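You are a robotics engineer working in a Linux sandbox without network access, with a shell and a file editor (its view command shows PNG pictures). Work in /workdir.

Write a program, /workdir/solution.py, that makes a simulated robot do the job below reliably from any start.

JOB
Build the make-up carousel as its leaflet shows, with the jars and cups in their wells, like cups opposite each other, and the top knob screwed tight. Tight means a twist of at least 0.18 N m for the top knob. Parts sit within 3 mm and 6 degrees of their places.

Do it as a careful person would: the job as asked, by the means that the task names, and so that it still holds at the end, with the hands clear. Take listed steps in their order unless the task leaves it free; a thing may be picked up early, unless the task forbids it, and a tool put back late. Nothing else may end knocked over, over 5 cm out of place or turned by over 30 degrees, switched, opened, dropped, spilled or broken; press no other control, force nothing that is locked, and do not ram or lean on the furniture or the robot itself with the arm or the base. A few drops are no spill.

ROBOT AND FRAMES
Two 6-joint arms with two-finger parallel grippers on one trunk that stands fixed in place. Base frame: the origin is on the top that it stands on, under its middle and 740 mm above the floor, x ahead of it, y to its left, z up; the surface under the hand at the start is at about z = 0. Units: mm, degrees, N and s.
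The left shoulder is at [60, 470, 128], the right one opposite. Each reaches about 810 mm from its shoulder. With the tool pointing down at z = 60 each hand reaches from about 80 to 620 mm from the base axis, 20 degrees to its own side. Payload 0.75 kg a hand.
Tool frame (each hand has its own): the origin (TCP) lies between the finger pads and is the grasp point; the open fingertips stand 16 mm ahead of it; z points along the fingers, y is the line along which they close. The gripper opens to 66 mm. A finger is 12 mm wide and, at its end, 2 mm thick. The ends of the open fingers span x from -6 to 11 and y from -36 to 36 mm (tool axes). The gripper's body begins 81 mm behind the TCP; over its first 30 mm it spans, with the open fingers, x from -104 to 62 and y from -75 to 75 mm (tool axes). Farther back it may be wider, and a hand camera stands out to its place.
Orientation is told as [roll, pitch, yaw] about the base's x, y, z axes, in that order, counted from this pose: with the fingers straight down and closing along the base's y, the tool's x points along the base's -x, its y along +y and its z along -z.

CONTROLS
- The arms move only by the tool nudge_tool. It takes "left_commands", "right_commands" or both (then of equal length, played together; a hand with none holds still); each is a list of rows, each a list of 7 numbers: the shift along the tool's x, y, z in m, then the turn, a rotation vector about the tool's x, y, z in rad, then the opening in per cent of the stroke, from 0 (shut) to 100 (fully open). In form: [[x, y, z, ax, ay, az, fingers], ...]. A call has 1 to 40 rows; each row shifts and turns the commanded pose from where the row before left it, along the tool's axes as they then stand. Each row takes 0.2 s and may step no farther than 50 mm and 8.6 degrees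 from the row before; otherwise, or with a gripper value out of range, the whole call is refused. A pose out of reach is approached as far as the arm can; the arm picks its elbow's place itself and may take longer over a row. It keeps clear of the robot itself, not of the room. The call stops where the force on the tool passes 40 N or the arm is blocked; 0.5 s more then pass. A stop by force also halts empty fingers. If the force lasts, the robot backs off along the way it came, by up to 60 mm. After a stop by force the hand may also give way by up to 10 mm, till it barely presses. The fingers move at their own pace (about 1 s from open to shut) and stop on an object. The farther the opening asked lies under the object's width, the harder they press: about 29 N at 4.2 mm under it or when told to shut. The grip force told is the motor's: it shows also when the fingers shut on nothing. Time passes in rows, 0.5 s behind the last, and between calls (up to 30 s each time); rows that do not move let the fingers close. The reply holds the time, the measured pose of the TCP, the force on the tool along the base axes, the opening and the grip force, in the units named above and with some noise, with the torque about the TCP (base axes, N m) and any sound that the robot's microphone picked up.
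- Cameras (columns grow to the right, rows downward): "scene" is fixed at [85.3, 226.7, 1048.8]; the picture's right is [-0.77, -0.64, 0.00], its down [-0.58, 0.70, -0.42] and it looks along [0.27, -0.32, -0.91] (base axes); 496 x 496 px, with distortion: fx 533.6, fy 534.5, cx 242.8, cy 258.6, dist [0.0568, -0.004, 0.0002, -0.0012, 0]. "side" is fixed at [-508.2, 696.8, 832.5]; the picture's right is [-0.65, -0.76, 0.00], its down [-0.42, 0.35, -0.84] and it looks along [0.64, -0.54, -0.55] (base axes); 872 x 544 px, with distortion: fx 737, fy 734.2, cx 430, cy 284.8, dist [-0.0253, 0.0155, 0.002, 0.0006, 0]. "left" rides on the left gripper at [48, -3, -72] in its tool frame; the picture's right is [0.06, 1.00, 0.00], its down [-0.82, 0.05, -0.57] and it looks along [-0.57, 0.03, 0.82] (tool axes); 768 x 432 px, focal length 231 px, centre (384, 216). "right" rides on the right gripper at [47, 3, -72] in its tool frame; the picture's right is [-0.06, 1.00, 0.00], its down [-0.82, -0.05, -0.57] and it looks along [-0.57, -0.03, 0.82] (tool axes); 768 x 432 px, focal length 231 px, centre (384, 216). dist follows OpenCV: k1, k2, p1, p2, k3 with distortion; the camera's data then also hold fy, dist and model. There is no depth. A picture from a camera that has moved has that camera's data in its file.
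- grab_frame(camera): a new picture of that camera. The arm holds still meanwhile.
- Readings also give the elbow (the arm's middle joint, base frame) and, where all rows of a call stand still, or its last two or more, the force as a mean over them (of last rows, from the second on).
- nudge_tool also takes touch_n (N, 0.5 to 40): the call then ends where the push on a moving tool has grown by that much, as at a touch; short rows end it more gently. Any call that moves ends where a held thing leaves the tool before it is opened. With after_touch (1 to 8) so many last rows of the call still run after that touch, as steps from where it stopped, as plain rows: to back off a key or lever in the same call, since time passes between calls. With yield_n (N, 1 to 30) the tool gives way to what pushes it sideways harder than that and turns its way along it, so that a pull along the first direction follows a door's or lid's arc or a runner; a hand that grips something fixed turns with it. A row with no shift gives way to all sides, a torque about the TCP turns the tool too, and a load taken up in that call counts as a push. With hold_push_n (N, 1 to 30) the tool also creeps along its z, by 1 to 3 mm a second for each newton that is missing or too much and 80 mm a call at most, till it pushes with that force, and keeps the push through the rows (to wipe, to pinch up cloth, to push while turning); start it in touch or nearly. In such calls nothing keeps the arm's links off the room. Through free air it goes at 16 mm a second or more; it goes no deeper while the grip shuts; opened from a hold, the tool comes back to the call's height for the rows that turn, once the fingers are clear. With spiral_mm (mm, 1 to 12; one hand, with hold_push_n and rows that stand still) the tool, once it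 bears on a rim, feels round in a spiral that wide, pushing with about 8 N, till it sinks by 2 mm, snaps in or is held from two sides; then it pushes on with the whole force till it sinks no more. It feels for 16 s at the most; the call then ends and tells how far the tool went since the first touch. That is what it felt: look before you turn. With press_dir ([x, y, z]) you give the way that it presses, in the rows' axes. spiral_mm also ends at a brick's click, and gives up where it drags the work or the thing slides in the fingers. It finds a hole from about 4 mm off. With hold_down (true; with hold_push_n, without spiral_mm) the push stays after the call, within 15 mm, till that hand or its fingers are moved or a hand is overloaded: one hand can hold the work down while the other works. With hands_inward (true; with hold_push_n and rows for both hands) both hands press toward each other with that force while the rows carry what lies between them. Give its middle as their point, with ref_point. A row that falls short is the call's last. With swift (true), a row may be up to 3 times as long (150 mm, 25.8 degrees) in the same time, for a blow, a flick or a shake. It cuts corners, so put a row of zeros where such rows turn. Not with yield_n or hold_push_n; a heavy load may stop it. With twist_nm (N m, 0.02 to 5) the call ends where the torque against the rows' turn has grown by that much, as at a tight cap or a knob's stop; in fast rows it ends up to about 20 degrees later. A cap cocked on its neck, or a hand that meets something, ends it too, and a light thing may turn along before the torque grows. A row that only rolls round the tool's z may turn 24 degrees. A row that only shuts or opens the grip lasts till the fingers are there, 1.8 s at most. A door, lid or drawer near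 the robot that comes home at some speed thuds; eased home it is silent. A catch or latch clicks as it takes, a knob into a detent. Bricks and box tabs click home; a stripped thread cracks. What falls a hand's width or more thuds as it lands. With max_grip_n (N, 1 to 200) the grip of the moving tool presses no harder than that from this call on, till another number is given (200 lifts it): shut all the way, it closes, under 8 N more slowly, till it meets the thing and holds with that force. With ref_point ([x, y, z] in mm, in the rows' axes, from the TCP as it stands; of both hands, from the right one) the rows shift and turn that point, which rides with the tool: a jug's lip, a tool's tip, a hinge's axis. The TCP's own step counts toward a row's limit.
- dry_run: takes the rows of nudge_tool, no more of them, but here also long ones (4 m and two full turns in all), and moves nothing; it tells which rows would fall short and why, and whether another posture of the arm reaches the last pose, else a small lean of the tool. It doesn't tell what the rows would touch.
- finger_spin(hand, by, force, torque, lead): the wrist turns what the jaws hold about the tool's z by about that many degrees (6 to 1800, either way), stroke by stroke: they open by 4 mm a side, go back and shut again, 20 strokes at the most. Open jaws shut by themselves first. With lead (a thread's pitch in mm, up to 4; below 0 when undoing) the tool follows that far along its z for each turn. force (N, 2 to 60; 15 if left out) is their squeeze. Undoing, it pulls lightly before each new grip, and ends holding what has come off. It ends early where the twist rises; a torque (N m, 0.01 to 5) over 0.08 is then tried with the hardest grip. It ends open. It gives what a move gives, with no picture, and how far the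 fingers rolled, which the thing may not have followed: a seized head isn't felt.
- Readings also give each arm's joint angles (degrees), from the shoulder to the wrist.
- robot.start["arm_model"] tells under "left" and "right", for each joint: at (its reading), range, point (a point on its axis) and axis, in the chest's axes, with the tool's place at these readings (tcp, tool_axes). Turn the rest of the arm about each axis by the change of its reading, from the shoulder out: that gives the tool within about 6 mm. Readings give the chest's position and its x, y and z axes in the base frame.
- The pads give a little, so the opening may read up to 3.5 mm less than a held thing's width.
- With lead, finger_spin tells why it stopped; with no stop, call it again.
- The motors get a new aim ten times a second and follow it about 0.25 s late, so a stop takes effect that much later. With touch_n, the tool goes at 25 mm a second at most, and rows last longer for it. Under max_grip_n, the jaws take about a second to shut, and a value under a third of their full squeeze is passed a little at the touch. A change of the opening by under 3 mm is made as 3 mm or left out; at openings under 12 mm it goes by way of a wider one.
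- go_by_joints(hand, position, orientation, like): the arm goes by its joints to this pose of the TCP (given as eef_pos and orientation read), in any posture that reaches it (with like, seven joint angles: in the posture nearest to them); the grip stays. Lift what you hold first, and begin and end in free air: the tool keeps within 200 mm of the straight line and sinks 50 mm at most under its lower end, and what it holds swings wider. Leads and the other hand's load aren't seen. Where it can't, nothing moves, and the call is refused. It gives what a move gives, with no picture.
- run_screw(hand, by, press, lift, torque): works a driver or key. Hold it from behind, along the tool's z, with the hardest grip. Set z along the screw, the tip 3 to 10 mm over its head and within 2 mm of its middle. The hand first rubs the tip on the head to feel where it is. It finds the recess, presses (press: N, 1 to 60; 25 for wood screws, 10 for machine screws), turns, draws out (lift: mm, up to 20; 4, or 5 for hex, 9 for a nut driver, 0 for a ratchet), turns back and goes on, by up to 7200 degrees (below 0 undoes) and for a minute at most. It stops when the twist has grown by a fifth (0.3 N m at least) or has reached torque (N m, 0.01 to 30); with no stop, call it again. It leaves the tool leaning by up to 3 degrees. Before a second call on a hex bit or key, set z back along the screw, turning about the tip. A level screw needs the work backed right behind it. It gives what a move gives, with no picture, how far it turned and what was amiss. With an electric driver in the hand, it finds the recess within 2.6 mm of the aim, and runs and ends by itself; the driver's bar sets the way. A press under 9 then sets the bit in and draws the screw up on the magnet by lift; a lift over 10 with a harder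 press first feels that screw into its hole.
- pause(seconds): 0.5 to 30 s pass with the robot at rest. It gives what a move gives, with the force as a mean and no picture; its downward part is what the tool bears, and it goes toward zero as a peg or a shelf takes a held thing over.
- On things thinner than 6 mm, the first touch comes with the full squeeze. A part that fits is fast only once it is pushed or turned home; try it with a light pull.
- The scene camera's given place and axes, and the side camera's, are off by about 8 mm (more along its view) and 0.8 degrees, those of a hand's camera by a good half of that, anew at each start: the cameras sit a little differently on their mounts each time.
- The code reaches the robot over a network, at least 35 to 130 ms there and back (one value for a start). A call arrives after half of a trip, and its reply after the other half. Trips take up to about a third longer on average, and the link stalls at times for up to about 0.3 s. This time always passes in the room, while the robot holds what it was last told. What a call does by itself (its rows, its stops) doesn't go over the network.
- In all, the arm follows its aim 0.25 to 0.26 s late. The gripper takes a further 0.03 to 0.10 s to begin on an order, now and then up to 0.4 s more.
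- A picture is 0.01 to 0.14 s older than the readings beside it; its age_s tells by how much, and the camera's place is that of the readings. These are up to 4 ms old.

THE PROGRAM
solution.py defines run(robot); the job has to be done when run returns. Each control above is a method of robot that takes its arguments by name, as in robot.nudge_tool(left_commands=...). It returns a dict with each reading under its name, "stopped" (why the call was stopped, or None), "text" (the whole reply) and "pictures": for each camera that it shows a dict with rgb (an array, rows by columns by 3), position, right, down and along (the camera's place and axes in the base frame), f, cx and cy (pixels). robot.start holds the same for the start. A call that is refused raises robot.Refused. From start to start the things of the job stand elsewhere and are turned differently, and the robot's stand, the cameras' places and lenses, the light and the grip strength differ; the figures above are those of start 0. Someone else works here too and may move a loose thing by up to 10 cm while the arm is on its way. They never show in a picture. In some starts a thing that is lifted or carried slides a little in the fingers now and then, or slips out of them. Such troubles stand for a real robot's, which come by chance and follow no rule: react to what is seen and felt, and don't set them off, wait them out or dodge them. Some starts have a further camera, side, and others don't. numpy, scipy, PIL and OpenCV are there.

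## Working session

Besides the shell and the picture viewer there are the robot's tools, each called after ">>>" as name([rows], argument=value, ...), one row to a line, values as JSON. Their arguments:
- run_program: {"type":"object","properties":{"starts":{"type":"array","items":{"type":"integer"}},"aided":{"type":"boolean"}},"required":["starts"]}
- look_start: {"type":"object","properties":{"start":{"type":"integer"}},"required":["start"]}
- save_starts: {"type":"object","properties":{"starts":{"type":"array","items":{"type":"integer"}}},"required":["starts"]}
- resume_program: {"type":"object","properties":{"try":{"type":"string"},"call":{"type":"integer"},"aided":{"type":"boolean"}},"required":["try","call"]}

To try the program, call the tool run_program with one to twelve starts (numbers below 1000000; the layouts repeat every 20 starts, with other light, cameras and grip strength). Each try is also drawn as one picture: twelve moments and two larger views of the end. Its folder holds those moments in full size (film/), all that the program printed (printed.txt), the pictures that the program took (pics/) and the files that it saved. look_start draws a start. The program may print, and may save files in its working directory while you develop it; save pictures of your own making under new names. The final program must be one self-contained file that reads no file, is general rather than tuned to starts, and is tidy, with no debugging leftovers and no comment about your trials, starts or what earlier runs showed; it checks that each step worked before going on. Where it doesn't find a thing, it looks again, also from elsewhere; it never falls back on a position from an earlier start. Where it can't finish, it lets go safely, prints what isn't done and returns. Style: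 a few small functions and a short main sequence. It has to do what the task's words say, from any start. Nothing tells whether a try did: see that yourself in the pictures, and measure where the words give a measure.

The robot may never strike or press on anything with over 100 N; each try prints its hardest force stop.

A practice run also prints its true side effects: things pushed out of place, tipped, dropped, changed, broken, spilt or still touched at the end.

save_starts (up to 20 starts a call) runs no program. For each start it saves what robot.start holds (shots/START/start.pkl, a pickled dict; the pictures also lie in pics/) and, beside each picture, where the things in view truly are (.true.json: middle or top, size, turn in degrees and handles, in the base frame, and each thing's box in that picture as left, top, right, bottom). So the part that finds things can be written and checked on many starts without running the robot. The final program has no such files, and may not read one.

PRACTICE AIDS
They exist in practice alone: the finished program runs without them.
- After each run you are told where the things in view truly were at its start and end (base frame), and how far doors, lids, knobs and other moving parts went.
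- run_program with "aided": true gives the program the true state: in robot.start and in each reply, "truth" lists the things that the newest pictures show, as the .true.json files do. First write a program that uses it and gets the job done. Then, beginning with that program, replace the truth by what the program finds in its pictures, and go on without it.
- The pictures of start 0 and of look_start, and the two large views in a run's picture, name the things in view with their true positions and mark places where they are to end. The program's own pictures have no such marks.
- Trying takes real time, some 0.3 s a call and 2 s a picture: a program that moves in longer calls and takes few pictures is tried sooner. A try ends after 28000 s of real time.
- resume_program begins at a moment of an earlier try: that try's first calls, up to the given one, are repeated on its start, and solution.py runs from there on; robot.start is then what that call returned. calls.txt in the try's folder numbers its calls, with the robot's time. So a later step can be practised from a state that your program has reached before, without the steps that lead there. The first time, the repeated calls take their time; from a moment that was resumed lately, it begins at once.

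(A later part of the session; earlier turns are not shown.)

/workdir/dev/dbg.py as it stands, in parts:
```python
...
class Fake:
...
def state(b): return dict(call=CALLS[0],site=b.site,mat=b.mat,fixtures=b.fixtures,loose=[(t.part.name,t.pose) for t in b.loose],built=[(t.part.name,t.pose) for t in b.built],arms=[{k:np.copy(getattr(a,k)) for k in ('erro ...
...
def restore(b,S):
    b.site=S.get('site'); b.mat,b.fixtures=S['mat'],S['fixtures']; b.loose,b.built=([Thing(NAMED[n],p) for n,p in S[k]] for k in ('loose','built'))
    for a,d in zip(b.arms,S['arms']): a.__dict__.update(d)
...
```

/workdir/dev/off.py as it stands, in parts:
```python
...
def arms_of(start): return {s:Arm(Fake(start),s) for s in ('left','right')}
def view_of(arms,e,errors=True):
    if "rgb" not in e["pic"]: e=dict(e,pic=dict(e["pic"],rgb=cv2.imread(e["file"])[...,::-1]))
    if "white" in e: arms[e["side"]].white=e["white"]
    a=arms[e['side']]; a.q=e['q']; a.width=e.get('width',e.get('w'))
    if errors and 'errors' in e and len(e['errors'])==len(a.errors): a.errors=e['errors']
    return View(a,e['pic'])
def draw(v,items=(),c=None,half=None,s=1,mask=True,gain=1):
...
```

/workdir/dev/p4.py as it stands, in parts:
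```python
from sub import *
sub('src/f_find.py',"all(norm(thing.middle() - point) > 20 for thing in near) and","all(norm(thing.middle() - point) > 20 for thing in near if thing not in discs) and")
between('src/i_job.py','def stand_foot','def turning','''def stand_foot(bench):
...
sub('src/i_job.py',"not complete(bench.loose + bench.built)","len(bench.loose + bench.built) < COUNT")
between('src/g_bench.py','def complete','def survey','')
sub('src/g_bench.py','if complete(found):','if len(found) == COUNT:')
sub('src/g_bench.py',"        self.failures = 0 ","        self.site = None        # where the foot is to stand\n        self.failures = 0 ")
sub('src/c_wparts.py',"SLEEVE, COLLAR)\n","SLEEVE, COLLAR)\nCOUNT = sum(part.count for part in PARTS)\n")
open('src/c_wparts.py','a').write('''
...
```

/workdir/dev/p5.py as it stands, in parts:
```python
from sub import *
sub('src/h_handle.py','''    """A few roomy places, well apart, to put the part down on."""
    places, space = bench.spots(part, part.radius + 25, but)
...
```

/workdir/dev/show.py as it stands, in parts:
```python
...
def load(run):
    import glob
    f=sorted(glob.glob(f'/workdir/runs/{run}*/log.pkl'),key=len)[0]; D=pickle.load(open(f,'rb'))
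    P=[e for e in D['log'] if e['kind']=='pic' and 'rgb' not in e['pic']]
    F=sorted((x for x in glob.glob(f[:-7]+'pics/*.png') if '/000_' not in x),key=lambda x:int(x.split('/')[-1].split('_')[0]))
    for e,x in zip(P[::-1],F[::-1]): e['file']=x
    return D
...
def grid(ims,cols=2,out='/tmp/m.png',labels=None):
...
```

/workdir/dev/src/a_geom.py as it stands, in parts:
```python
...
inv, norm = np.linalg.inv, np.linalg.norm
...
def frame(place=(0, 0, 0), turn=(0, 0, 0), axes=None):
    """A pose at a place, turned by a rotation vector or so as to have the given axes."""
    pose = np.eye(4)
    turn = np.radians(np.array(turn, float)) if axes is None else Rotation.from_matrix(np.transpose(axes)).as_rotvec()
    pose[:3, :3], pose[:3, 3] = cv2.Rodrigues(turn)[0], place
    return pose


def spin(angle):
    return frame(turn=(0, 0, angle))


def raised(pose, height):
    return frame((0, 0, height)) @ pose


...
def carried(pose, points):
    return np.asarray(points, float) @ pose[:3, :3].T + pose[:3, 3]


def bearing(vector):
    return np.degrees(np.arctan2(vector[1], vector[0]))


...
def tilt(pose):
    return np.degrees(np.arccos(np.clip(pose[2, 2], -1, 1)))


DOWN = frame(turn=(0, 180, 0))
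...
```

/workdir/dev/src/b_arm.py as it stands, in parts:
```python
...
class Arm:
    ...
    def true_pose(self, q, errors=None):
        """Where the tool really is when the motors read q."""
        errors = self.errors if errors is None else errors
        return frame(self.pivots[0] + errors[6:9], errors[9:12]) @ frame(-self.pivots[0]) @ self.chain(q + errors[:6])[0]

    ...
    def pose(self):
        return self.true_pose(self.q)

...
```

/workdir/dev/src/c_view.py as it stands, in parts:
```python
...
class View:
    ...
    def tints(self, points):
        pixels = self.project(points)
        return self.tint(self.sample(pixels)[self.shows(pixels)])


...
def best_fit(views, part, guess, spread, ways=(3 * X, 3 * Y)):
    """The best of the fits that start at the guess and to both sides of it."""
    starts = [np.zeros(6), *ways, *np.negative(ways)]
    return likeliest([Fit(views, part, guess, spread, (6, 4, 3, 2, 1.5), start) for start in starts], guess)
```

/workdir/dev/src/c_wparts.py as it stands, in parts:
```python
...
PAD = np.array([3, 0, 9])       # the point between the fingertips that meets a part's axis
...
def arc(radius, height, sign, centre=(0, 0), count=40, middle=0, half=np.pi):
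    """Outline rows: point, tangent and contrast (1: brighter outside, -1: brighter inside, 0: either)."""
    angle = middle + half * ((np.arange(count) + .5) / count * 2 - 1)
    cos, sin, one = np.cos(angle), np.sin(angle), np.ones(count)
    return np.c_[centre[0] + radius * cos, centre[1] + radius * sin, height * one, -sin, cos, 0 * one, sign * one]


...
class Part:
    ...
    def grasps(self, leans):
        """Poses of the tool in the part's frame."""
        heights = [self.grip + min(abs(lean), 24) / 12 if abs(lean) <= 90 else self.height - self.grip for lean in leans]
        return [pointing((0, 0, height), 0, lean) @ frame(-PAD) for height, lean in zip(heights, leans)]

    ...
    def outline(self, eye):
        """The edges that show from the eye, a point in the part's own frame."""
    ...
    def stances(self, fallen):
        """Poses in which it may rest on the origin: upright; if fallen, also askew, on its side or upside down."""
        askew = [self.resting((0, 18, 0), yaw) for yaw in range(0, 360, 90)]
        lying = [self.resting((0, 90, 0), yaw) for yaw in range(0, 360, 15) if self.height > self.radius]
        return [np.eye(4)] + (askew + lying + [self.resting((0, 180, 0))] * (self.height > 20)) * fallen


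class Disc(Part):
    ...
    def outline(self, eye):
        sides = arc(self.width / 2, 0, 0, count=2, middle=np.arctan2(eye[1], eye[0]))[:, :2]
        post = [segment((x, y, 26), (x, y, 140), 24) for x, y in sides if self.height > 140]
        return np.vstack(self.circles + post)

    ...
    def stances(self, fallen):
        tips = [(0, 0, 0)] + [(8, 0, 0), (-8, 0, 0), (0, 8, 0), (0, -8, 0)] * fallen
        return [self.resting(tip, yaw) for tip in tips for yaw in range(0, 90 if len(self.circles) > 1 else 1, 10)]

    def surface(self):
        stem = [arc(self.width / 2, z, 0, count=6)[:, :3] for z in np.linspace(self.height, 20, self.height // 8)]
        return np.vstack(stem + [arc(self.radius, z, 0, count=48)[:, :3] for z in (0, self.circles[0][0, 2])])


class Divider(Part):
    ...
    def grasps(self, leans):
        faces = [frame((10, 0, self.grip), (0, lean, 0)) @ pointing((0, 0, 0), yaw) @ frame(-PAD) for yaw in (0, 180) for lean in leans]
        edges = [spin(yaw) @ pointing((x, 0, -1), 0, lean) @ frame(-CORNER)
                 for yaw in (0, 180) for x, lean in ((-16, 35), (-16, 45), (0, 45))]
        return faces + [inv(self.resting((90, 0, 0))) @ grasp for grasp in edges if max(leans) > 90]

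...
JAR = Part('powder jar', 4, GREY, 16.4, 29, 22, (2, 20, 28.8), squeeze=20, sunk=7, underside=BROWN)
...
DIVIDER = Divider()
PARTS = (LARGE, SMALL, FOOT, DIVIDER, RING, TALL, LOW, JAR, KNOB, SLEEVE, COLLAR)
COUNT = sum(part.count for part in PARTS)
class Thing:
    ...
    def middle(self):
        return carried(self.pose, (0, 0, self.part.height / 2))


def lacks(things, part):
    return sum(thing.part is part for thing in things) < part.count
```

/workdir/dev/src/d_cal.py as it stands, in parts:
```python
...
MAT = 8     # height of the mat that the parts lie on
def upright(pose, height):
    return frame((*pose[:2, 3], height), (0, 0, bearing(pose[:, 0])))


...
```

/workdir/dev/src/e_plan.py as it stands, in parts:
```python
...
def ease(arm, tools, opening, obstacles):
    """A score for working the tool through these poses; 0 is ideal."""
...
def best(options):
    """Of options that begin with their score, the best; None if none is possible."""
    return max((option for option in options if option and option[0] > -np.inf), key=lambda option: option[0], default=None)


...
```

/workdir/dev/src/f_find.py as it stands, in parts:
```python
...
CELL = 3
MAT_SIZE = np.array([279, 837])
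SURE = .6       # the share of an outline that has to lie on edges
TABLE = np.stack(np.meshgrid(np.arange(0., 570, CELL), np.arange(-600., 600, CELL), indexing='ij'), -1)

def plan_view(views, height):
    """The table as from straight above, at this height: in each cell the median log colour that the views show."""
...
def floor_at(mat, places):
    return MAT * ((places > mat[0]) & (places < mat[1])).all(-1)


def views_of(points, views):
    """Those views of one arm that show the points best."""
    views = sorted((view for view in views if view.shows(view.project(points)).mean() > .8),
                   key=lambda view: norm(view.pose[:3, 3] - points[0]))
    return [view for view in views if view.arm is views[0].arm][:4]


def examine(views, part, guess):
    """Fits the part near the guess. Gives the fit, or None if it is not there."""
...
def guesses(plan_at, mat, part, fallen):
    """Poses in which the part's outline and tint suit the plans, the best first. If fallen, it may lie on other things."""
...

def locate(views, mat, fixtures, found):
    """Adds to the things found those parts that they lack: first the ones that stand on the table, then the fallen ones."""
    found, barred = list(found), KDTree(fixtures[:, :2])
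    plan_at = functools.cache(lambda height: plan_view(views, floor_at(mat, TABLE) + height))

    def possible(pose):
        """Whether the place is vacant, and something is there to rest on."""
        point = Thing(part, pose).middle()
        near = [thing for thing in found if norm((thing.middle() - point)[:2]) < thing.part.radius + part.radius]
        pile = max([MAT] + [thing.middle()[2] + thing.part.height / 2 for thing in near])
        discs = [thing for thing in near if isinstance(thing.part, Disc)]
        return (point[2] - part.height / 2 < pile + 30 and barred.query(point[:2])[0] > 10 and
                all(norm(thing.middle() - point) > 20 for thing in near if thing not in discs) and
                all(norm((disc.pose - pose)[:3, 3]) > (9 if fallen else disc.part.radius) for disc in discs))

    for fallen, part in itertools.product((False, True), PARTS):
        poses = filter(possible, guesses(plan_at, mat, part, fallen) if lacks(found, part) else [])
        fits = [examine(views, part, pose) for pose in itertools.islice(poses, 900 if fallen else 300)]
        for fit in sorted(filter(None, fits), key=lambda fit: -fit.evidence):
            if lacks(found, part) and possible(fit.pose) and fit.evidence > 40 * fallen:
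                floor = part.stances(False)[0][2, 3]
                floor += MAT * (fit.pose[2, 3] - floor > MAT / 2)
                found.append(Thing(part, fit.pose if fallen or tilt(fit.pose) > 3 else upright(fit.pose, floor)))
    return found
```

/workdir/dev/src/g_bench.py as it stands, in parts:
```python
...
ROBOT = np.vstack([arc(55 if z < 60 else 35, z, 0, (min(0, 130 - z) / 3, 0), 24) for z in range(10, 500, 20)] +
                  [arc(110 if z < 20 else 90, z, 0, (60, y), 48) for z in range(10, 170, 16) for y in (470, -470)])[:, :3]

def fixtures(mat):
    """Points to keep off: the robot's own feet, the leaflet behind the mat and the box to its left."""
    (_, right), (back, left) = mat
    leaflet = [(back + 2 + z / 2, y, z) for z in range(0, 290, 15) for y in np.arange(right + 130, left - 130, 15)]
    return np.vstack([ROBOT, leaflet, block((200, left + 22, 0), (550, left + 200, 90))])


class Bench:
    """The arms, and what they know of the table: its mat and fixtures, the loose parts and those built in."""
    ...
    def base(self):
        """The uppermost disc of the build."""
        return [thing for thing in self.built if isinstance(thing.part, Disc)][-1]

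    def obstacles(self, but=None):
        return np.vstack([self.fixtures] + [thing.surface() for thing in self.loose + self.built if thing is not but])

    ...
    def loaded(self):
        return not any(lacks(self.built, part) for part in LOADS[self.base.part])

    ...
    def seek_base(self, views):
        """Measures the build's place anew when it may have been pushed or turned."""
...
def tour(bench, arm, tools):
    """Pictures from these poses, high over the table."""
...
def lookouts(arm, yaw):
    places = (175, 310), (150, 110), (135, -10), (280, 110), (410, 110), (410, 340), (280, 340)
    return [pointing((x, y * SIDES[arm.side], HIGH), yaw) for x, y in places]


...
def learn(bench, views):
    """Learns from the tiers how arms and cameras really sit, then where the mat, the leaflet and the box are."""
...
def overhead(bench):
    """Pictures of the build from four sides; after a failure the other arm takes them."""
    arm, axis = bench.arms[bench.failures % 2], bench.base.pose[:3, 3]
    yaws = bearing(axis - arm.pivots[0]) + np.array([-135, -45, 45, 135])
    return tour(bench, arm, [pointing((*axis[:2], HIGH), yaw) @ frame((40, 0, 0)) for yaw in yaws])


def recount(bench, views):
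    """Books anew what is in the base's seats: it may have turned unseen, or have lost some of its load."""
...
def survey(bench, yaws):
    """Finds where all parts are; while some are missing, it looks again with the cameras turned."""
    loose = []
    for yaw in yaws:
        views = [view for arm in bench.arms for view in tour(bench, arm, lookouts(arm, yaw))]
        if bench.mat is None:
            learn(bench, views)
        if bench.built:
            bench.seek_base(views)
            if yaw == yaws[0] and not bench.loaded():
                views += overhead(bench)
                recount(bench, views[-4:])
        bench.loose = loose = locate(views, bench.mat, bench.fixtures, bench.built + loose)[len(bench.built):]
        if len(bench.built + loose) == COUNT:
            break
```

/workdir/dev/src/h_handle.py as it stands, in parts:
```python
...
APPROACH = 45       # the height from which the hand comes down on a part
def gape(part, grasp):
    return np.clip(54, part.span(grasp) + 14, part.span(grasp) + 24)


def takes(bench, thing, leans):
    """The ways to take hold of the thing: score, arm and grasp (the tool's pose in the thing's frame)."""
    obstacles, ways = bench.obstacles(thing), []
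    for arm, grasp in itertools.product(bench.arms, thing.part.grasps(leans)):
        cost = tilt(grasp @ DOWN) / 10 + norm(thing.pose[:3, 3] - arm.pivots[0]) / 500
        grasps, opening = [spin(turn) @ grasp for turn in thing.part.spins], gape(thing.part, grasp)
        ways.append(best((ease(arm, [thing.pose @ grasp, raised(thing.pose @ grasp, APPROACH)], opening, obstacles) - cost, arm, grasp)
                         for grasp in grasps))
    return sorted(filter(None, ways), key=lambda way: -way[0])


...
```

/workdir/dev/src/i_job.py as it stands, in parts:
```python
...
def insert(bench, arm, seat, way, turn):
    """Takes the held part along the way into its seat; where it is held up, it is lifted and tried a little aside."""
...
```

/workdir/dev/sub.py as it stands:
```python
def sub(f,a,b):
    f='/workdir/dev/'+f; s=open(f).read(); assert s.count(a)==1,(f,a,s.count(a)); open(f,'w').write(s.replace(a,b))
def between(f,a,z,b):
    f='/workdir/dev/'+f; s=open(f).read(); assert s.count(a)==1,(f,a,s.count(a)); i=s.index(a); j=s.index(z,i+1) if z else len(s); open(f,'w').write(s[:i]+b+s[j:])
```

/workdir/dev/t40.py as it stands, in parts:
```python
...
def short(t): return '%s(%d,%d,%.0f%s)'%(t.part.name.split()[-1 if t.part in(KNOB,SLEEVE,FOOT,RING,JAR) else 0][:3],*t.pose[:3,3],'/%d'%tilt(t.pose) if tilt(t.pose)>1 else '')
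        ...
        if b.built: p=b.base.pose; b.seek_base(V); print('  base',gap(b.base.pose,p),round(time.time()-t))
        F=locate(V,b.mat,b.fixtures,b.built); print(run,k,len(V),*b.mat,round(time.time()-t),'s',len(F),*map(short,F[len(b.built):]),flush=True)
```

View /tmp/m.png

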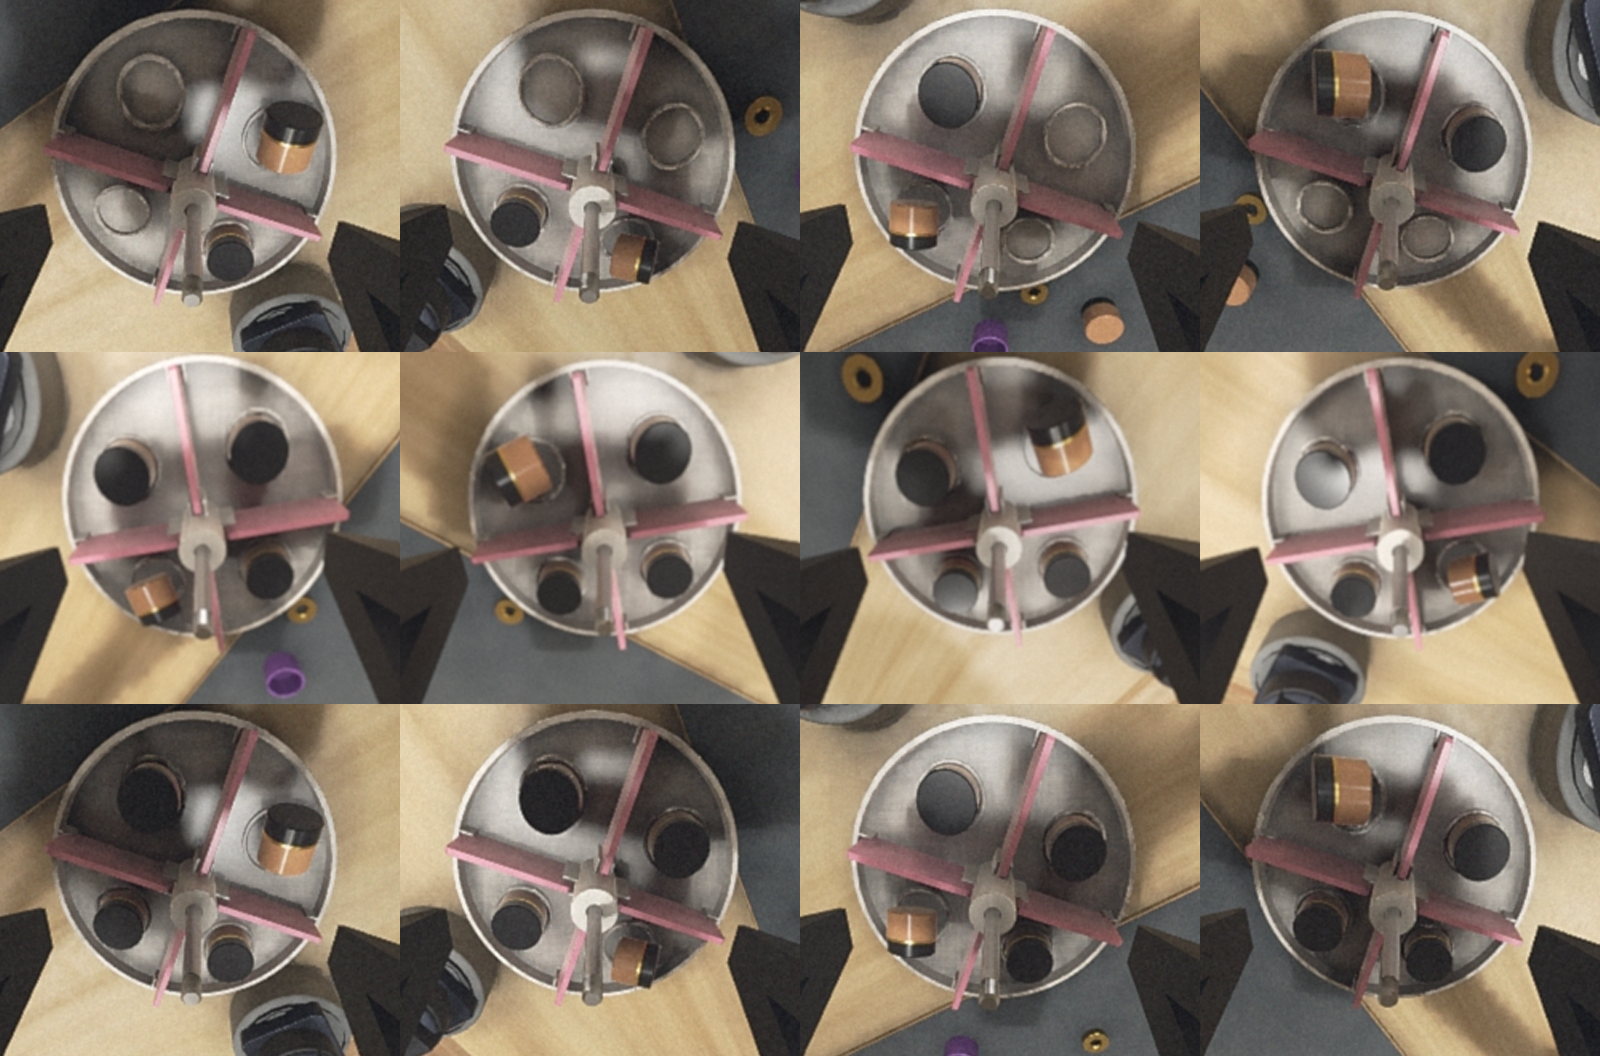

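```bash
cd /workdir/dev; cat > t63.py <<'E'
"""surveys with overhead views, offline"""
import sys
from t40 import *
def groups(run):
    D=load(run); E=[e for e in D['log'] if e['kind']=='pic']; out=[]
    for i,e in enumerate(E):
        if 'state' in e: out.append((E[i-14:i] if E[i-1]['tag']=='survey' else [],E[i:i+4],e['state']))
    return D,out
def prepare(D,g):
    A=arms_of(D['start']); b=Bench(Fake(D['start'])); b.arms=list(A.values()); restore(b,g[2])
    V,O=[view_of(A,e) for e in g[0]],[view_of(A,e) for e in g[1]]
    return b,V,O
def cached(run,k):
    D,GG=groups(run); b,V,O=prepare(D,GG[k]); f=f'/tmp/rc_{run}_{k}.pkl'
    try: restore(b,pickle.load(open(f,'rb')))
    except FileNotFoundError: recount(b,O); pickle.dump(state(b),open(f,'wb'))
    return b,V,O
if __name__=='__main__':
  for k in map(int,sys.argv[2:]):
    b,V,O=cached(sys.argv[1],k); t=time.time()
    F=locate(V+O,b.mat,b.fixtures,b.built); print(k,round(time.time()-t),'s',len(F),*[short(t)+str(t.middle().round()) for t in F[len(b.built):] if t.part in (JAR,DIVIDER)],flush=True)
E
cat > t64.py <<'E'
from t63 import *
for k in (1,2):
    b,V,O=cached('048_start145',k); W=V+O
    plan_at=functools.cache(lambda h: plan_view(W,floor_at(b.mat,TABLE)+h))
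    P=guesses(plan_at,b.mat,JAR,True); print(len(P))
    near=[(i,p) for i,p in enumerate(P) if norm(Thing(JAR,p).middle()-[152,-55,47])<16]
    for i,p in near[:14]:
        patch,tint=JAR.patch(p); U=views_of(patch,W); dt=norm(np.median(np.vstack([v.tints(patch) for v in U]),0)-tint)
        r=examine(W,JAR,p); print(i,Thing(JAR,p).middle(),'%.0f %.0f'%(tilt(p),bearing(p[:,2])),[W.index(u) for u in U],'%.2f'%dt,r and (Thing(JAR,r.pose).middle(),round(tilt(r.pose)),round(bearing(r.pose[:,2])),round(r.support,2),round(r.evidence)))
E
python3 t64.py
```

```text
49547
1758 [144.  -57.   52.1] 90 60 [2, 1] 0.37 None
1961 [150.  -60.   38.5] 0 0 [2, 1] 0.36 None
1962 [150.  -60.   38.5] 180 0 [16, 8, 15, 9] 0.10 None
2753 [144.  -66.   40.1] 90 -150 [2, 1] 0.09 None
3550 [141.  -60.   52.1] 90 -150 [2, 1] 0.08 None
3774 [153.  -60.   42.8] 18 180 [2, 1] 0.35 None
3866 [138.  -57.   40.1] 90 150 [2, 1] 0.06 None
4112 [147.  -48.   52.1] 90 75 [2, 1] 0.07 None
4290 [147.  -60.   40.1] 90 -30 [2, 1] 0.28 None
4960 [153.  -63.   40.1] 90 15 [16, 8, 15, 9] 0.07 None
5258 [153.  -66.   42.8] 18 90 [16, 8, 15, 9] 0.13 None
5286 [147.  -57.   40.1] 90 -120 [2, 1] 0.35 None
5629 [138.  -54.   40.1] 90 45 [2, 1] 0.32 None
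5773 [147.  -60.   42.8] 18 0 [2, 1] 0.36 None
46055
347 [156.  -48.   40.1] 90 -45 [14, 17, 2, 16] 0.08 None
427 [159.  -45.   40.1] 90 -135 [17, 14, 2, 16] 0.36 None
1280 [144.  -66.   40.1] 90 60 [17, 14, 2, 16] 0.36 None
1295 [150.  -63.   42.8] 18 180 [14, 17, 2, 16] 0.34 None
2261 [150.  -66.   42.8] 18 90 [17, 14, 2, 16] 0.19 None
2460 [153.  -63.   40.1] 90 15 [14, 17, 2, 15] 0.07 None
3015 [141.  -60.   52.1] 90 -150 [17, 14, 2, 16] 0.06 None
3153 [150.  -63.   38.5] 0 0 [17, 14, 2, 16] 0.26 None
3154 [150.  -63.   38.5] 180 0 [14, 17, 2, 16] 0.14 None
3344 [150.  -60.   40.1] 90 -75 [17, 14, 2, 16] 0.09 None
3518 [156.  -42.   40.1] 90 -30 [14, 17, 2, 15] 0.08 None
3577 [159.  -45.   40.1] 90 45 [14, 17, 2, 15] 0.05 None
4463 [144.  -66.   40.1] 90 30 [14, 17, 2, 16] 0.35 None
4504 [147.  -60.   40.1] 90 45 [14, 17, 2, 16] 0.34 None
```

```bash
cd /workdir/dev; cat > t64.py <<'E'
from t63 import *
ims=[]
for k in (0,1,2,5,6):
    b,V,O=cached('048_start145',k); W=O; t=time.time()
    plan_at=functools.cache(lambda h: plan_view(W,floor_at(b.mat,TABLE)+h))
    P=guesses(plan_at,b.mat,JAR,True); c=b.base.pose[:3,3]
    P=[p for p in P if norm(Thing(JAR,p).middle()[:2]-c[:2])<90 and 36<Thing(JAR,p).middle()[2]<70]; print(k,len(P),round(time.time()-t))
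    near=[(i,p) for i,p in enumerate(P) if norm(Thing(JAR,p).middle()-[152,-55,47])<18]; R=[]
    for i,p in near[:12]:
        patch,tint=JAR.patch(p); U=views_of(patch,W); dt=norm(np.median(np.vstack([v.tints(patch) for v in U]),0)-tint)
        r=examine(W,JAR,p); print('  ',i,Thing(JAR,p).middle(),'%.0f %.0f'%(tilt(p),bearing(p[:,2])),'%.2f'%dt,r and (Thing(JAR,r.pose).middle(),round(tilt(r.pose)),round(bearing(r.pose[:,2])),round(r.support,2),round(r.evidence)))
    for yaw in range(0,360,20):
        for tl in (60,75,90,105):
            p=frame((153,-54,46))@spin(yaw)@frame(turn=(0,tl,0))@frame((0,0,-14.5)); R.append(best_fit(W,JAR,p,[5,5,5,10,10,10],(6*X,6*Y)))
    r=max(R,key=lambda r:r.support); r=examine(W,JAR,r.pose) or r; print('  brute',Thing(JAR,r.pose).middle(),round(tilt(r.pose)),round(bearing(r.pose[:,2])),round(r.support,2),round(r.evidence))
    if k in (0,1,5): ims+=[draw(v,[(JAR.outline(carried(inv(r.pose),v.pose[:3,3])),r.pose)],c=Thing(JAR,r.pose).middle(),half=35,s=4,mask=False) for v in W]
grid(ims,4)
E
python3 t64.py
```

```text
0 1301 7
   11 [144.  -48.   52.1] 90 150 0.05 None
   14 [144.  -48.   52.1] 90 135 0.05 None
   22 [162.  -63.   42.8] 18 180 0.09 None
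   31 [159.  -60.   54.8] 18 180 0.11 None
   32 [162.  -66.   52.1] 90 150 0.35 None
   35 [150.  -54.   52.1] 90 -30 0.05 (array([149.6, -60.3,  46.6]), 74, -36, np.float64(0.83), 126)
   37 [156.  -63.   38.5] 0 0 0.10 None
   38 [156.  -63.   38.5] 180 0 0.31 None
   45 [156.  -69.   42.8] 18 90 0.09 None
   53 [159.  -63.   52.1] 90 165 0.37 None
   55 [159.  -60.   50.5] 0 0 0.11 None
   56 [159.  -60.   50.5] 180 0 0.29 None
  brute [149.5 -60.3  46.5] 74 -36 0.84 129
1 1272 6
   30 [138.  -51.   50.5] 0 0 0.25 None
   31 [138.  -51.   50.5] 180 0 0.15 None
   59 [138.  -48.   54.8] 18 -90 0.27 None
   72 [138.  -48.   52.1] 90 60 0.16 None
   78 [135.  -54.   52.1] 90 -135 0.07 None
   103 [144.  -66.   40.1] 90 -135 0.08 None
   136 [135.  -54.   52.1] 90 45 0.30 None
   141 [138.  -54.   54.8] 18 90 0.21 None
   146 [141.  -51.   54.8] 18 180 0.23 None
   217 [141.  -48.   52.1] 90 135 0.06 None
   220 [147.  -57.   40.1] 90 45 0.33 None
   222 [150.  -60.   38.5] 180 0 0.13 None
  brute [147.7 -58.2  46.7] 80 -35 0.64 55
2 1307 7
   40 [159.  -63.   42.8] 18 180 0.11 None
   51 [147.  -54.   52.1] 90 -45 0.05 (array([148.5, -60.7,  46.3]), 74, -37, np.float64(0.82), 121)
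   52 [162.  -66.   52.1] 90 150 0.33 None
   60 [144.  -48.   52.1] 90 135 0.05 None
   64 [156.  -63.   38.5] 0 0 0.10 None
   65 [156.  -63.   38.5] 180 0 0.31 None
   67 [141.  -51.   40.1] 90 135 0.06 None
   90 [162.  -66.   52.1] 90 135 0.28 None
   91 [156.  -69.   42.8] 18 90 0.09 None
   97 [159.  -60.   54.8] 18 180 0.11 None
   105 [156.  -66.   40.1] 90 150 0.36 None
   121 [153.  -63.   40.1] 90 0 0.05 None
  brute [148.5 -60.7  46.3] 74 -37 0.8 116
5 1320 6
   23 [141.  -51.   50.5] 0 0 0.27 None
   24 [141.  -51.   50.5] 180 0 0.13 None
   38 [141.  -48.   54.8] 18 -90 0.21 None
   42 [138.  -51.   54.8] 18 0 0.27 None
   62 [144.  -51.   54.8] 18 180 0.18 None
   65 [147.  -48.   52.1] 90 30 0.04 (array([152.7, -47.5,  46.4]), 77, 24, np.float64(0.68), 64)
   66 [150.  -45.   52.1] 90 15 0.04 (array([152.8, -47.5,  46.5]), 77, 24, np.float64(0.68), 64)
   82 [141.  -54.   54.8] 18 90 0.24 None
   94 [138.  -48.   52.1] 90 -15 0.40 None
   99 [144.  -51.   52.1] 90 -150 0.06 None
   160 [147.  -60.   40.1] 90 -150 0.07 None
   195 [141.  -51.   52.1] 90 -165 0.06 None
  brute [152.7 -47.5  46.4] 77 24 0.68 66
6 1357 6
   60 [150.  -48.   40.1] 90 30 0.05 (array([152.8, -49. ,  45.6]), 77, 22, np.float64(0.79), 104)
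   128 [150.  -48.   40.1] 90 15 0.03 (array([152.7, -49. ,  45.6]), 77, 22, np.float64(0.8), 108)
   155 [144.  -54.   52.1] 90 -150 0.07 (array([145.4, -51.4,  43.7]), 101, -159, np.float64(0.62), 42)
   159 [162.  -45.   40.1] 90 -165 0.32 None
   182 [150.  -45.   42.8] 18 -90 0.35 None
   206 [165.  -45.   40.1] 90 0 0.03 None
   220 [141.  -42.   52.1] 90 180 0.06 None
   227 [150.  -57.   40.1] 90 0 0.06 (array([152.8, -49. ,  45.6]), 77, 22, np.float64(0.8), 107)
   252 [141.  -45.   54.8] 18 180 0.12 None
   263 [141.  -57.   52.1] 90 -60 0.18 None
   307 [162.  -57.   40.1] 90 180 0.36 None
   330 [141.  -57.   40.1] 90 -150 0.06 (array([145.5, -51.5,  43.8]), 101, -159, np.float64(0.62), 42)
  brute [152.8 -49.   45.6] 77 22 0.8 107
```

View /tmp/m.png

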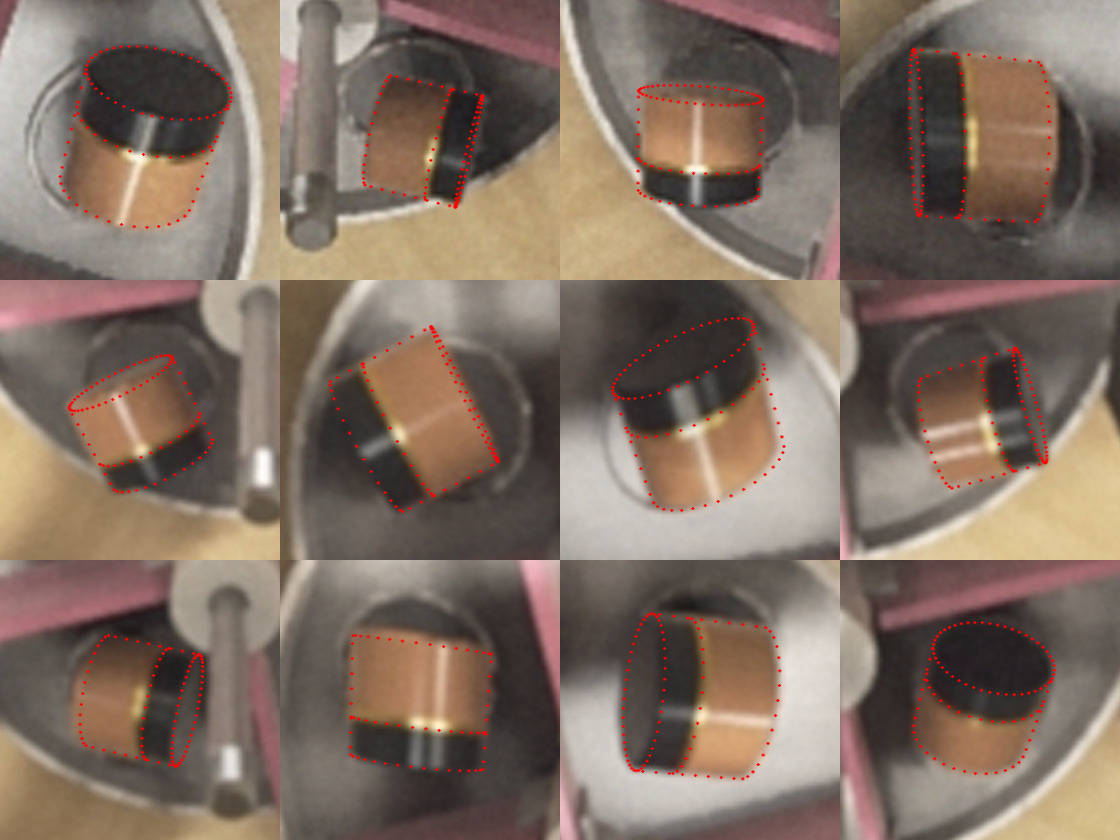

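```bash
cd /workdir/dev; grep -n -A12 "pick powder jar right" ../runs/048_start145/printed.txt | cut -c1-200; grep -A40 "pick powder jar left \[318" ../runs/048_start145/printed.txt | cut -c1-150; cat > t65.py <<'E'
from t63 import *
D=load('048_start145'); A=arms_of(D['start']); ims=[]
for e in D['log']:
    if 828<=e['call']<=850:
        if e['kind']=='pic':
            v=view_of(A,e); f=e['fits'][-1] if e['fits'] else None
            ims.append(draw(v,[(JAR.outline(carried(inv(f['pose']),v.pose[:3,3])),f['pose'])] if f else [],c=(384,190),half=(170,130),s=2,mask=False)); err=e['errors']
        else:
            a=A[e['side']]; a.errors=[x for x in D['log'] if x['kind']=='pic' and x['side']==e['side']][-1]['errors']; T=a.true_pose(e['q']); print(e['call'],e['side'],(T@frame(PAD))[:3,3],T[:3,2]*10,T[:3,1]*10,e['width'],e['force'])
grid(ims,2)
E
python3 t65.py
```

```text
123: pick powder jar right [137.2 -52.1 42.1] tilt 74.39 lean 45.00 yaw -7.47 t 1861.50
124-   sight #835 [-1.8 5.3 1.8 -0.3 -0.1 0.6] 0.73 0.78
125-   settle 1 [-0.8 0.6 0.9]
126-   sight #838 [1.3 2.6 0.9 0.5 1.2 1.0] 0.86 1.00
127-   move [6.2 2.8 13.5] [0.2 -8.9 16.1]
128-!! 1915#841 pick powder jar: the right arm was stopped: stopped in row 7 (right hand): the held thing left the tool; the commanded pose is 
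129-Trouble: the right arm was stopped: stopped in row 7 (right hand): the held thing left the tool; the commanded pose is now the measured one.
130- recount 10 -> 10 [0.5 1.5 -85.3] cpu 9 pow 0.87 1.1/-0.5/1 | div 0.76 0.5/-1.2/1 | div 0.75 0.8/-0.7/1 | div 0.74 1.7/-0.9/1 | div 0.74 0.3/-0.6/0 | pow 0.73 1.1/-1.4/0 | pow 0.70 0.4/-1.8/0
131-survey 18 pictures [238.5 -502.5] [517.5 334.5] sma(431,-287,8) tal(282,-216,8) tal(154,-381,0) low(287,-115,8) low(260,-456,8) jar(113,473,0) kno(309,-280,8) sle(468,281,8) col(340,1,8)
132-!! 2008#892 survey 18 lacks
133- plan powder jar None None cpu 0.18
134-!! 2008#892 rearrange powder jar [113.1 473.5 0.0] 0.00
135-!! 2008#892 untangle powder jar
 pick powder jar left [318.6 16.2 37.7] tilt 179.07 lean 135.00 yaw 19.34 t 1028.80
   sight #489 [-0.2 -0.1 1.2 -0.8 1.3 -0.0] 0.98 1.00
   settle 1 [-0.5 0.7 2.0]
   sight #492 [0.1 -0.1 -0.3 0.7 0.1 -0.0] 0.95 1.00
   move [1.1 0.0 2.8] [-0.5 -0.8 -0.9]
   grip 31.80 18.70
 set down [367.7 73.7 24.1]
   held 31.8 #499 [-0.5 0.5 -0.2 0.2 -0.2 -0.8] 0.84 0.83
   move [0.0 0.0 1.1] [0.2 -2.5 -0.4]
   move [-0.2 0.1 2.4] [-1.9 2.8 0.5]
   sight #504 [1.9 -2.3 0.8 -0.2 0.2 1.1] 0.94 1.00
 plan powder jar None None cpu 0.01
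!! 1093#504 rearrange powder jar [369.5 71.4 24.8] 90.24
 pick powder jar left [369.5 71.4 24.8] tilt 90.24 lean 45.00 yaw -133.86 t 1093.50
   sight #509 [1.0 -0.7 -0.6 0.1 -0.1 0.2] 0.89 1.00
   settle 1 [0.2 1.0 1.0]
   sight #512 [0.1 0.3 -0.0 0.1 -0.1 -0.2] 0.76 1.00
   move [-0.3 1.0 0.6] [-1.0 0.9 0.1]
   grip 31.80 17.90
 set down [297.0 111.0 8.0]
   held 31.8 #520 [0.2 0.6 -0.3 -0.3 1.5 -0.0] 0.82 0.82
   move [0.2 0.9 -0.5] [-0.3 -0.3 -1.1]
   move [-0.0 0.9 1.3] [0.4 0.4 -1.1]
   sight #525 [-1.1 0.2 -4.5 0.0 0.1 -0.0] 1.00 1.00
 plan powder jar -6.25 0 cpu 6.70
 pick powder jar left [295.7 112.1 3.5] tilt 0.00 lean 12.00 yaw -60.00 t 1152.90
   sight #529 [2.8 -1.2 -1.6 -0.1 -0.1 -0.0] 0.69 1.00
   settle 1 [0.1 0.7 -0.3]
   sight #532 [-0.1 -0.2 1.4 -0.1 -0.1 0.0] 0.77 1.00
   move [0.6 0.1 -0.7] [0.7 -1.3 0.4]
   grip 31.80 18.40
 insert [208.9 -1.5 28.0] yaw -4.06
   held 31.8 #539 [-1.1 -0.1 3.2 -1.4 -0.7 -0.0] 0.66 0.82
!! 1183#539 held powder jar [-1.1 -0.1 3.2 -1.4 -0.7 -0.0] 0.66
   base #539 [-0.7 0.9 -0.1 -0.2 -0.1 0.1] 0.64 0.28
   settle 1 [-0.0 -0.1 1.1]
   move [0.2 -0.7 1.3] [-0.2 0.5 0.5]
   move [-0.2 -0.6 1.4] [0.6 0.8 0.1]
   base #545 [-0.3 -0.3 -0.3 -0.0 -0.0 -0.1] 0.65 0.52
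   seated #545 [0.5 0.3 -1.5 0.3 -1.4 -0.0] 0.90 1.00
 plan powder jar -7.35 0 cpu 3.37
829 left [308.2 379.1 236.2] [  0.1  -0.  -10. ] [-0.1 10.  -0. ] 66.1 [2.7, -0.7, 2.0]
831 left [307.2 379.5 226.4] [  0.   0. -10.] [-0. 10.  0.] 66.1 [0.1, -0.3, 0.2]
832 right [153.3 -68.2 114.3] [-1.5  6.9 -7.1] [3.1 7.1 6.3] 53.9 [-1.9, -2.5, 0.0]
834 right [155.8 -65.8  92.8] [-1.5  6.9 -7.1] [3.2 7.1 6.3] 53.9 [-0.1, 0.6, -0.5]
836 right [153.5 -60.7  74.3] [-1.6  6.8 -7.1] [3.1 7.2 6.2] 53.9 [0.2, 0.5, 0.1]
837 right [153.3 -59.8  65.4] [-1.6  6.9 -7. ] [3.1 7.1 6.3] 53.9 [1.3, 0.9, 0.3]
839 right [162.  -54.5  64.5] [-1.8  7.2 -6.8] [3.2 6.9 6.5] 53.5 [0.2, -8.9, 16.1]
841 right [162.7 -54.4  68.5] [-1.7  7.2 -6.7] [3.3 6.8 6.5] 0.0 [-0.4, -0.4, 0.4]
844 right [162.2 -54.6  68.8] [-1.8  7.2 -6.7] [3.3 6.8 6.5] 11.9 [-0.2, 0.4, 0.0]
845 right [ 305.4 -379.5  235.7] [ -0.    0.1 -10. ] [-0.1 10.   0.1] 11.9 [-1.6, -0.9, -2.4]
847 right [ 307.3 -380.4  226. ] [  0.  -0. -10.] [ 0. 10. -0.] 11.9 [0.7, 0.2, 1.2]
848 left [173.2 308.4 216.4] [-0.6  0.9 -9.9] [-7.   7.   1.1] 66.1 [0.2, 0.0, -0.9]
850 left [172.2 309.  205.2] [-0.7  0.9 -9.9] [-7.   7.   1.1] 66.1 [1.4, -0.9, 0.7]
```

View /tmp/m.png

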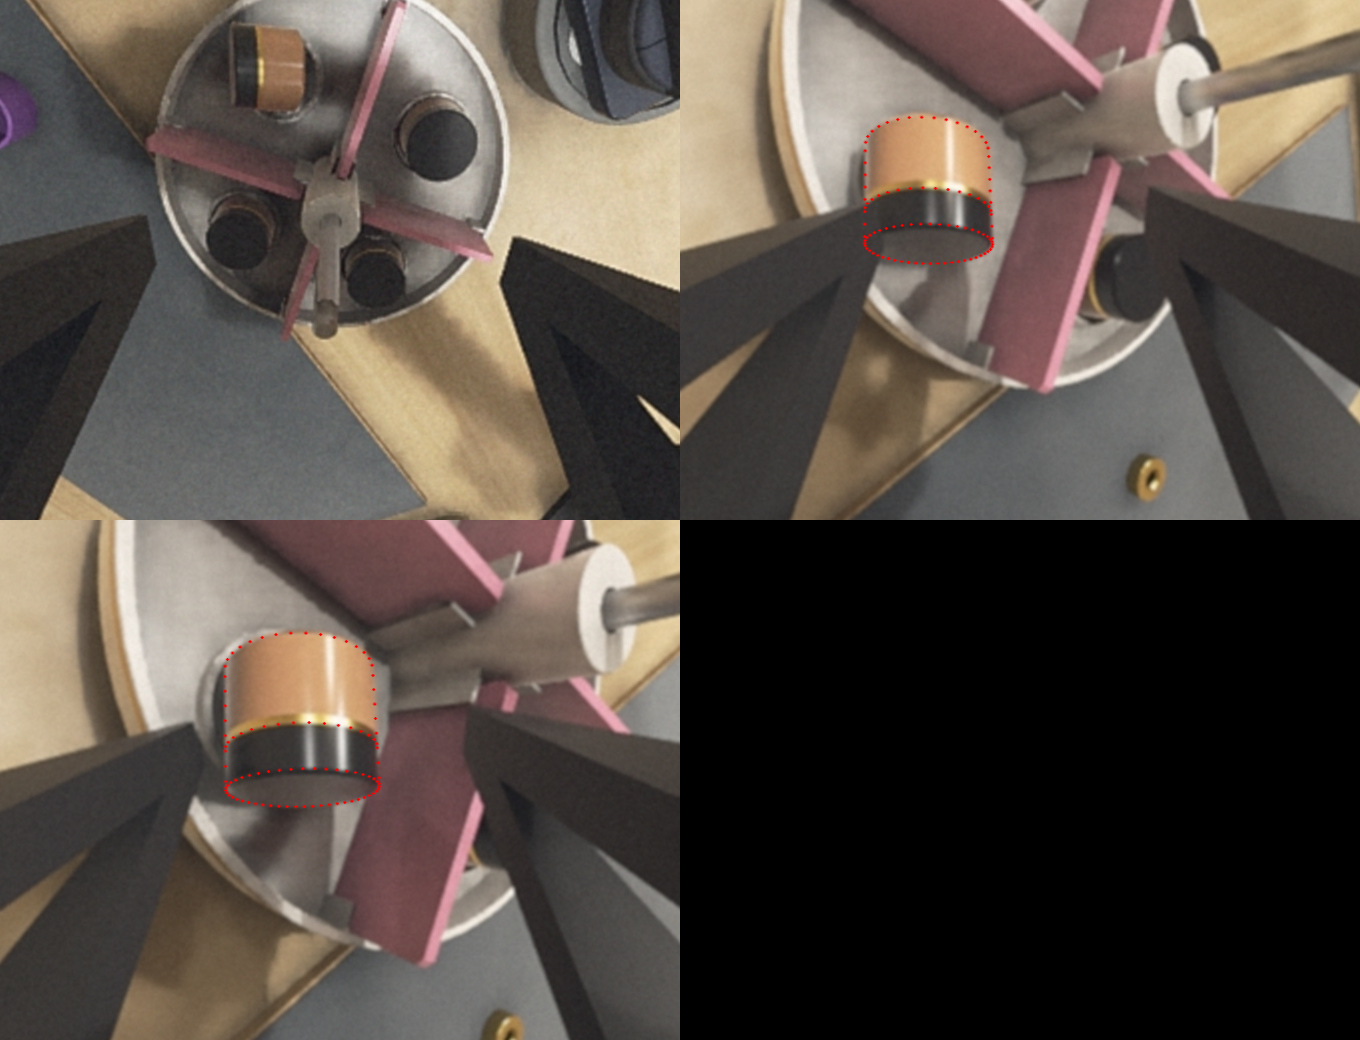

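```bash
cd /workdir/dev; cat > /tmp/ed.py <<'E'
import sys; sys.path.insert(0,'/workdir/dev')
from sub import *
sub('src/c_wparts.py',"for z in (0, self.circles[0][0, 2])])","for z in np.linspace(0, self.circles[0][0, 2], 4)])")
between('src/h_handle.py','    obstacles, ways = bench.obstacles(thing), []\n','    return sorted(filter(None, ways)','''    part, obstacles, ways = thing.part, bench.obstacles(thing), []
    rises = {0, part.width / 8 * (45 < tilt(thing.pose) < 135)}       # at need, one that lies is taken with the very tips
    for arm, grasp, rise in itertools.product(bench.arms, part.grasps(leans), rises):
        cost = tilt(grasp @ DOWN) / 10 + norm(thing.pose[:3, 3] - arm.pivots[0]) / 500 + 3 * rise
        tools, opening = [raised(thing.pose @ spin(turn) @ grasp, rise) for turn in part.spins], gape(part, grasp)
        ways.append(best((ease(arm, [tool, raised(tool, APPROACH)], opening, obstacles) - cost, arm, inv(thing.pose) @ tool)
                         for tool in tools))
''')
between('src/f_find.py','def locate(views, mat, fixtures, found):',None,'''def possible(thing, found, fallen):
    """Whether the thing's place is vacant, and something is there to rest on."""
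    part, point = thing.part, thing.middle()
    near = [other for other in found if norm((other.middle() - point)[:2]) < other.part.radius + part.radius]
    pile = max([MAT] + [other.middle()[2] + other.part.height / 2 for other in near])
    discs = [other for other in near if isinstance(other.part, Disc)]
    pierced = [disc for disc in discs if norm(disc.pose[:2, 3] - point[:2]) < disc.part.radius and
               abs(disc.pose[2, 3] - point[2]) < min(part.height, part.width) / 2 - 2]
    return (point[2] - part.height / 2 < pile + 30 and not pierced and
            all(norm(other.middle() - point) > 20 for other in near if other not in discs) and
            all(norm((disc.pose - thing.pose)[:3, 3]) > (9 if fallen else disc.part.radius) for disc in discs))


def locate(series, mat, fixtures, found):
    """Adds to the things found those parts that they lack: first the ones that stand on the table, then the fallen ones.
    Each of the series of views is searched by itself."""
    found, barred = list(found), KDTree(fixtures[:, :2])
    plans = [functools.cache(lambda height, views=views: plan_view(views, floor_at(mat, TABLE) + height)) for views in series]

    def free(pose):
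        thing = Thing(part, pose)
        x, y, _ = thing.middle()
        return barred.query((x, y))[0] > 10 and norm((x, abs(y)) - SHOULDER) > 100 and possible(thing, found, fallen)

    for fallen, part in itertools.product((False, True), PARTS):
        fits = [examine(views, part, pose) for views, plan_at in zip(series, plans) if lacks(found, part)
                for pose in itertools.islice(filter(free, guesses(plan_at, mat, part, fallen)), 900 if fallen else 300)]
        for fit in sorted(filter(None, fits), key=lambda fit: -fit.evidence):
            if lacks(found, part) and free(fit.pose) and fit.evidence > 40 * fallen:
                floor = part.stances(False)[0][2, 3]
                floor += MAT * (fit.pose[2, 3] - floor > MAT / 2)
                found.append(Thing(part, fit.pose if fallen or tilt(fit.pose) > 3 else upright(fit.pose, floor)))
    return found
''')
sub('src/f_find.py',"MAT_SIZE = np.array([279, 837])\n","MAT_SIZE = np.array([279, 837])\nSHOULDER = np.array([60, 470])\n")
sub('src/g_bench.py',"arc(110 if z < 20 else 90, z, 0, (60, y), 48) for z in range(10, 170, 16) for y in (470, -470)]","arc(110 if z < 20 else 90, z, 0, SHOULDER * (1, y), 48) for z in range(10, 170, 16) for y in (1, -1)]")
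between('src/g_bench.py',"        views = [view for arm in bench.arms for view in tour(bench, arm, lookouts(arm, yaw))]","        if len(bench.built + loose) == COUNT:",'''        series = [[view for arm in bench.arms for view in tour(bench, arm, lookouts(arm, yaw))]]
        if bench.mat is None:
            learn(bench, series[0])
        if bench.built:
            bench.seek_base(series[0])
            series.append(overhead(bench))
            if yaw == yaws[0] and not bench.loaded():
                recount(bench, series[1])
        bench.loose = loose = locate(series, bench.mat, bench.fixtures, bench.built + loose)[len(bench.built):]
''')
sub('t63.py','locate(V+O,','locate([V,O],'); sub('t40.py','locate(V,','locate([V],')
E
python3 /tmp/ed.py; (python3 t63.py 048_start145 0 2 4 6 > /tmp/a.txt 2>&1 &); python3 t63.py 048_start145 1 3 5 7; sleep 10; cat /tmp/a.txt
```

```text
1 120 s 18
3 121 s 19 jar(136,-49,45/80)[148. -58.  47.]
5 100 s 19 jar(139,-53,43/77)[153. -48.  46.]
7 106 s 19 jar(139,-52,43/77)[153. -47.  46.]
0 170 s 19 jar(198,267,0)[198. 267.  14.] jar(318,16,37/179)[319.  16.  23.] jar(138,-52,43/74)[150. -60.  47.]
2 8 s 19 jar(379,-234,8)[ 379. -235.   22.]
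4 8 s 19 jar(377,-234,8)[ 377. -234.   22.]
6 8 s 19 jar(380,-236,8)[ 380. -237.   22.]
```

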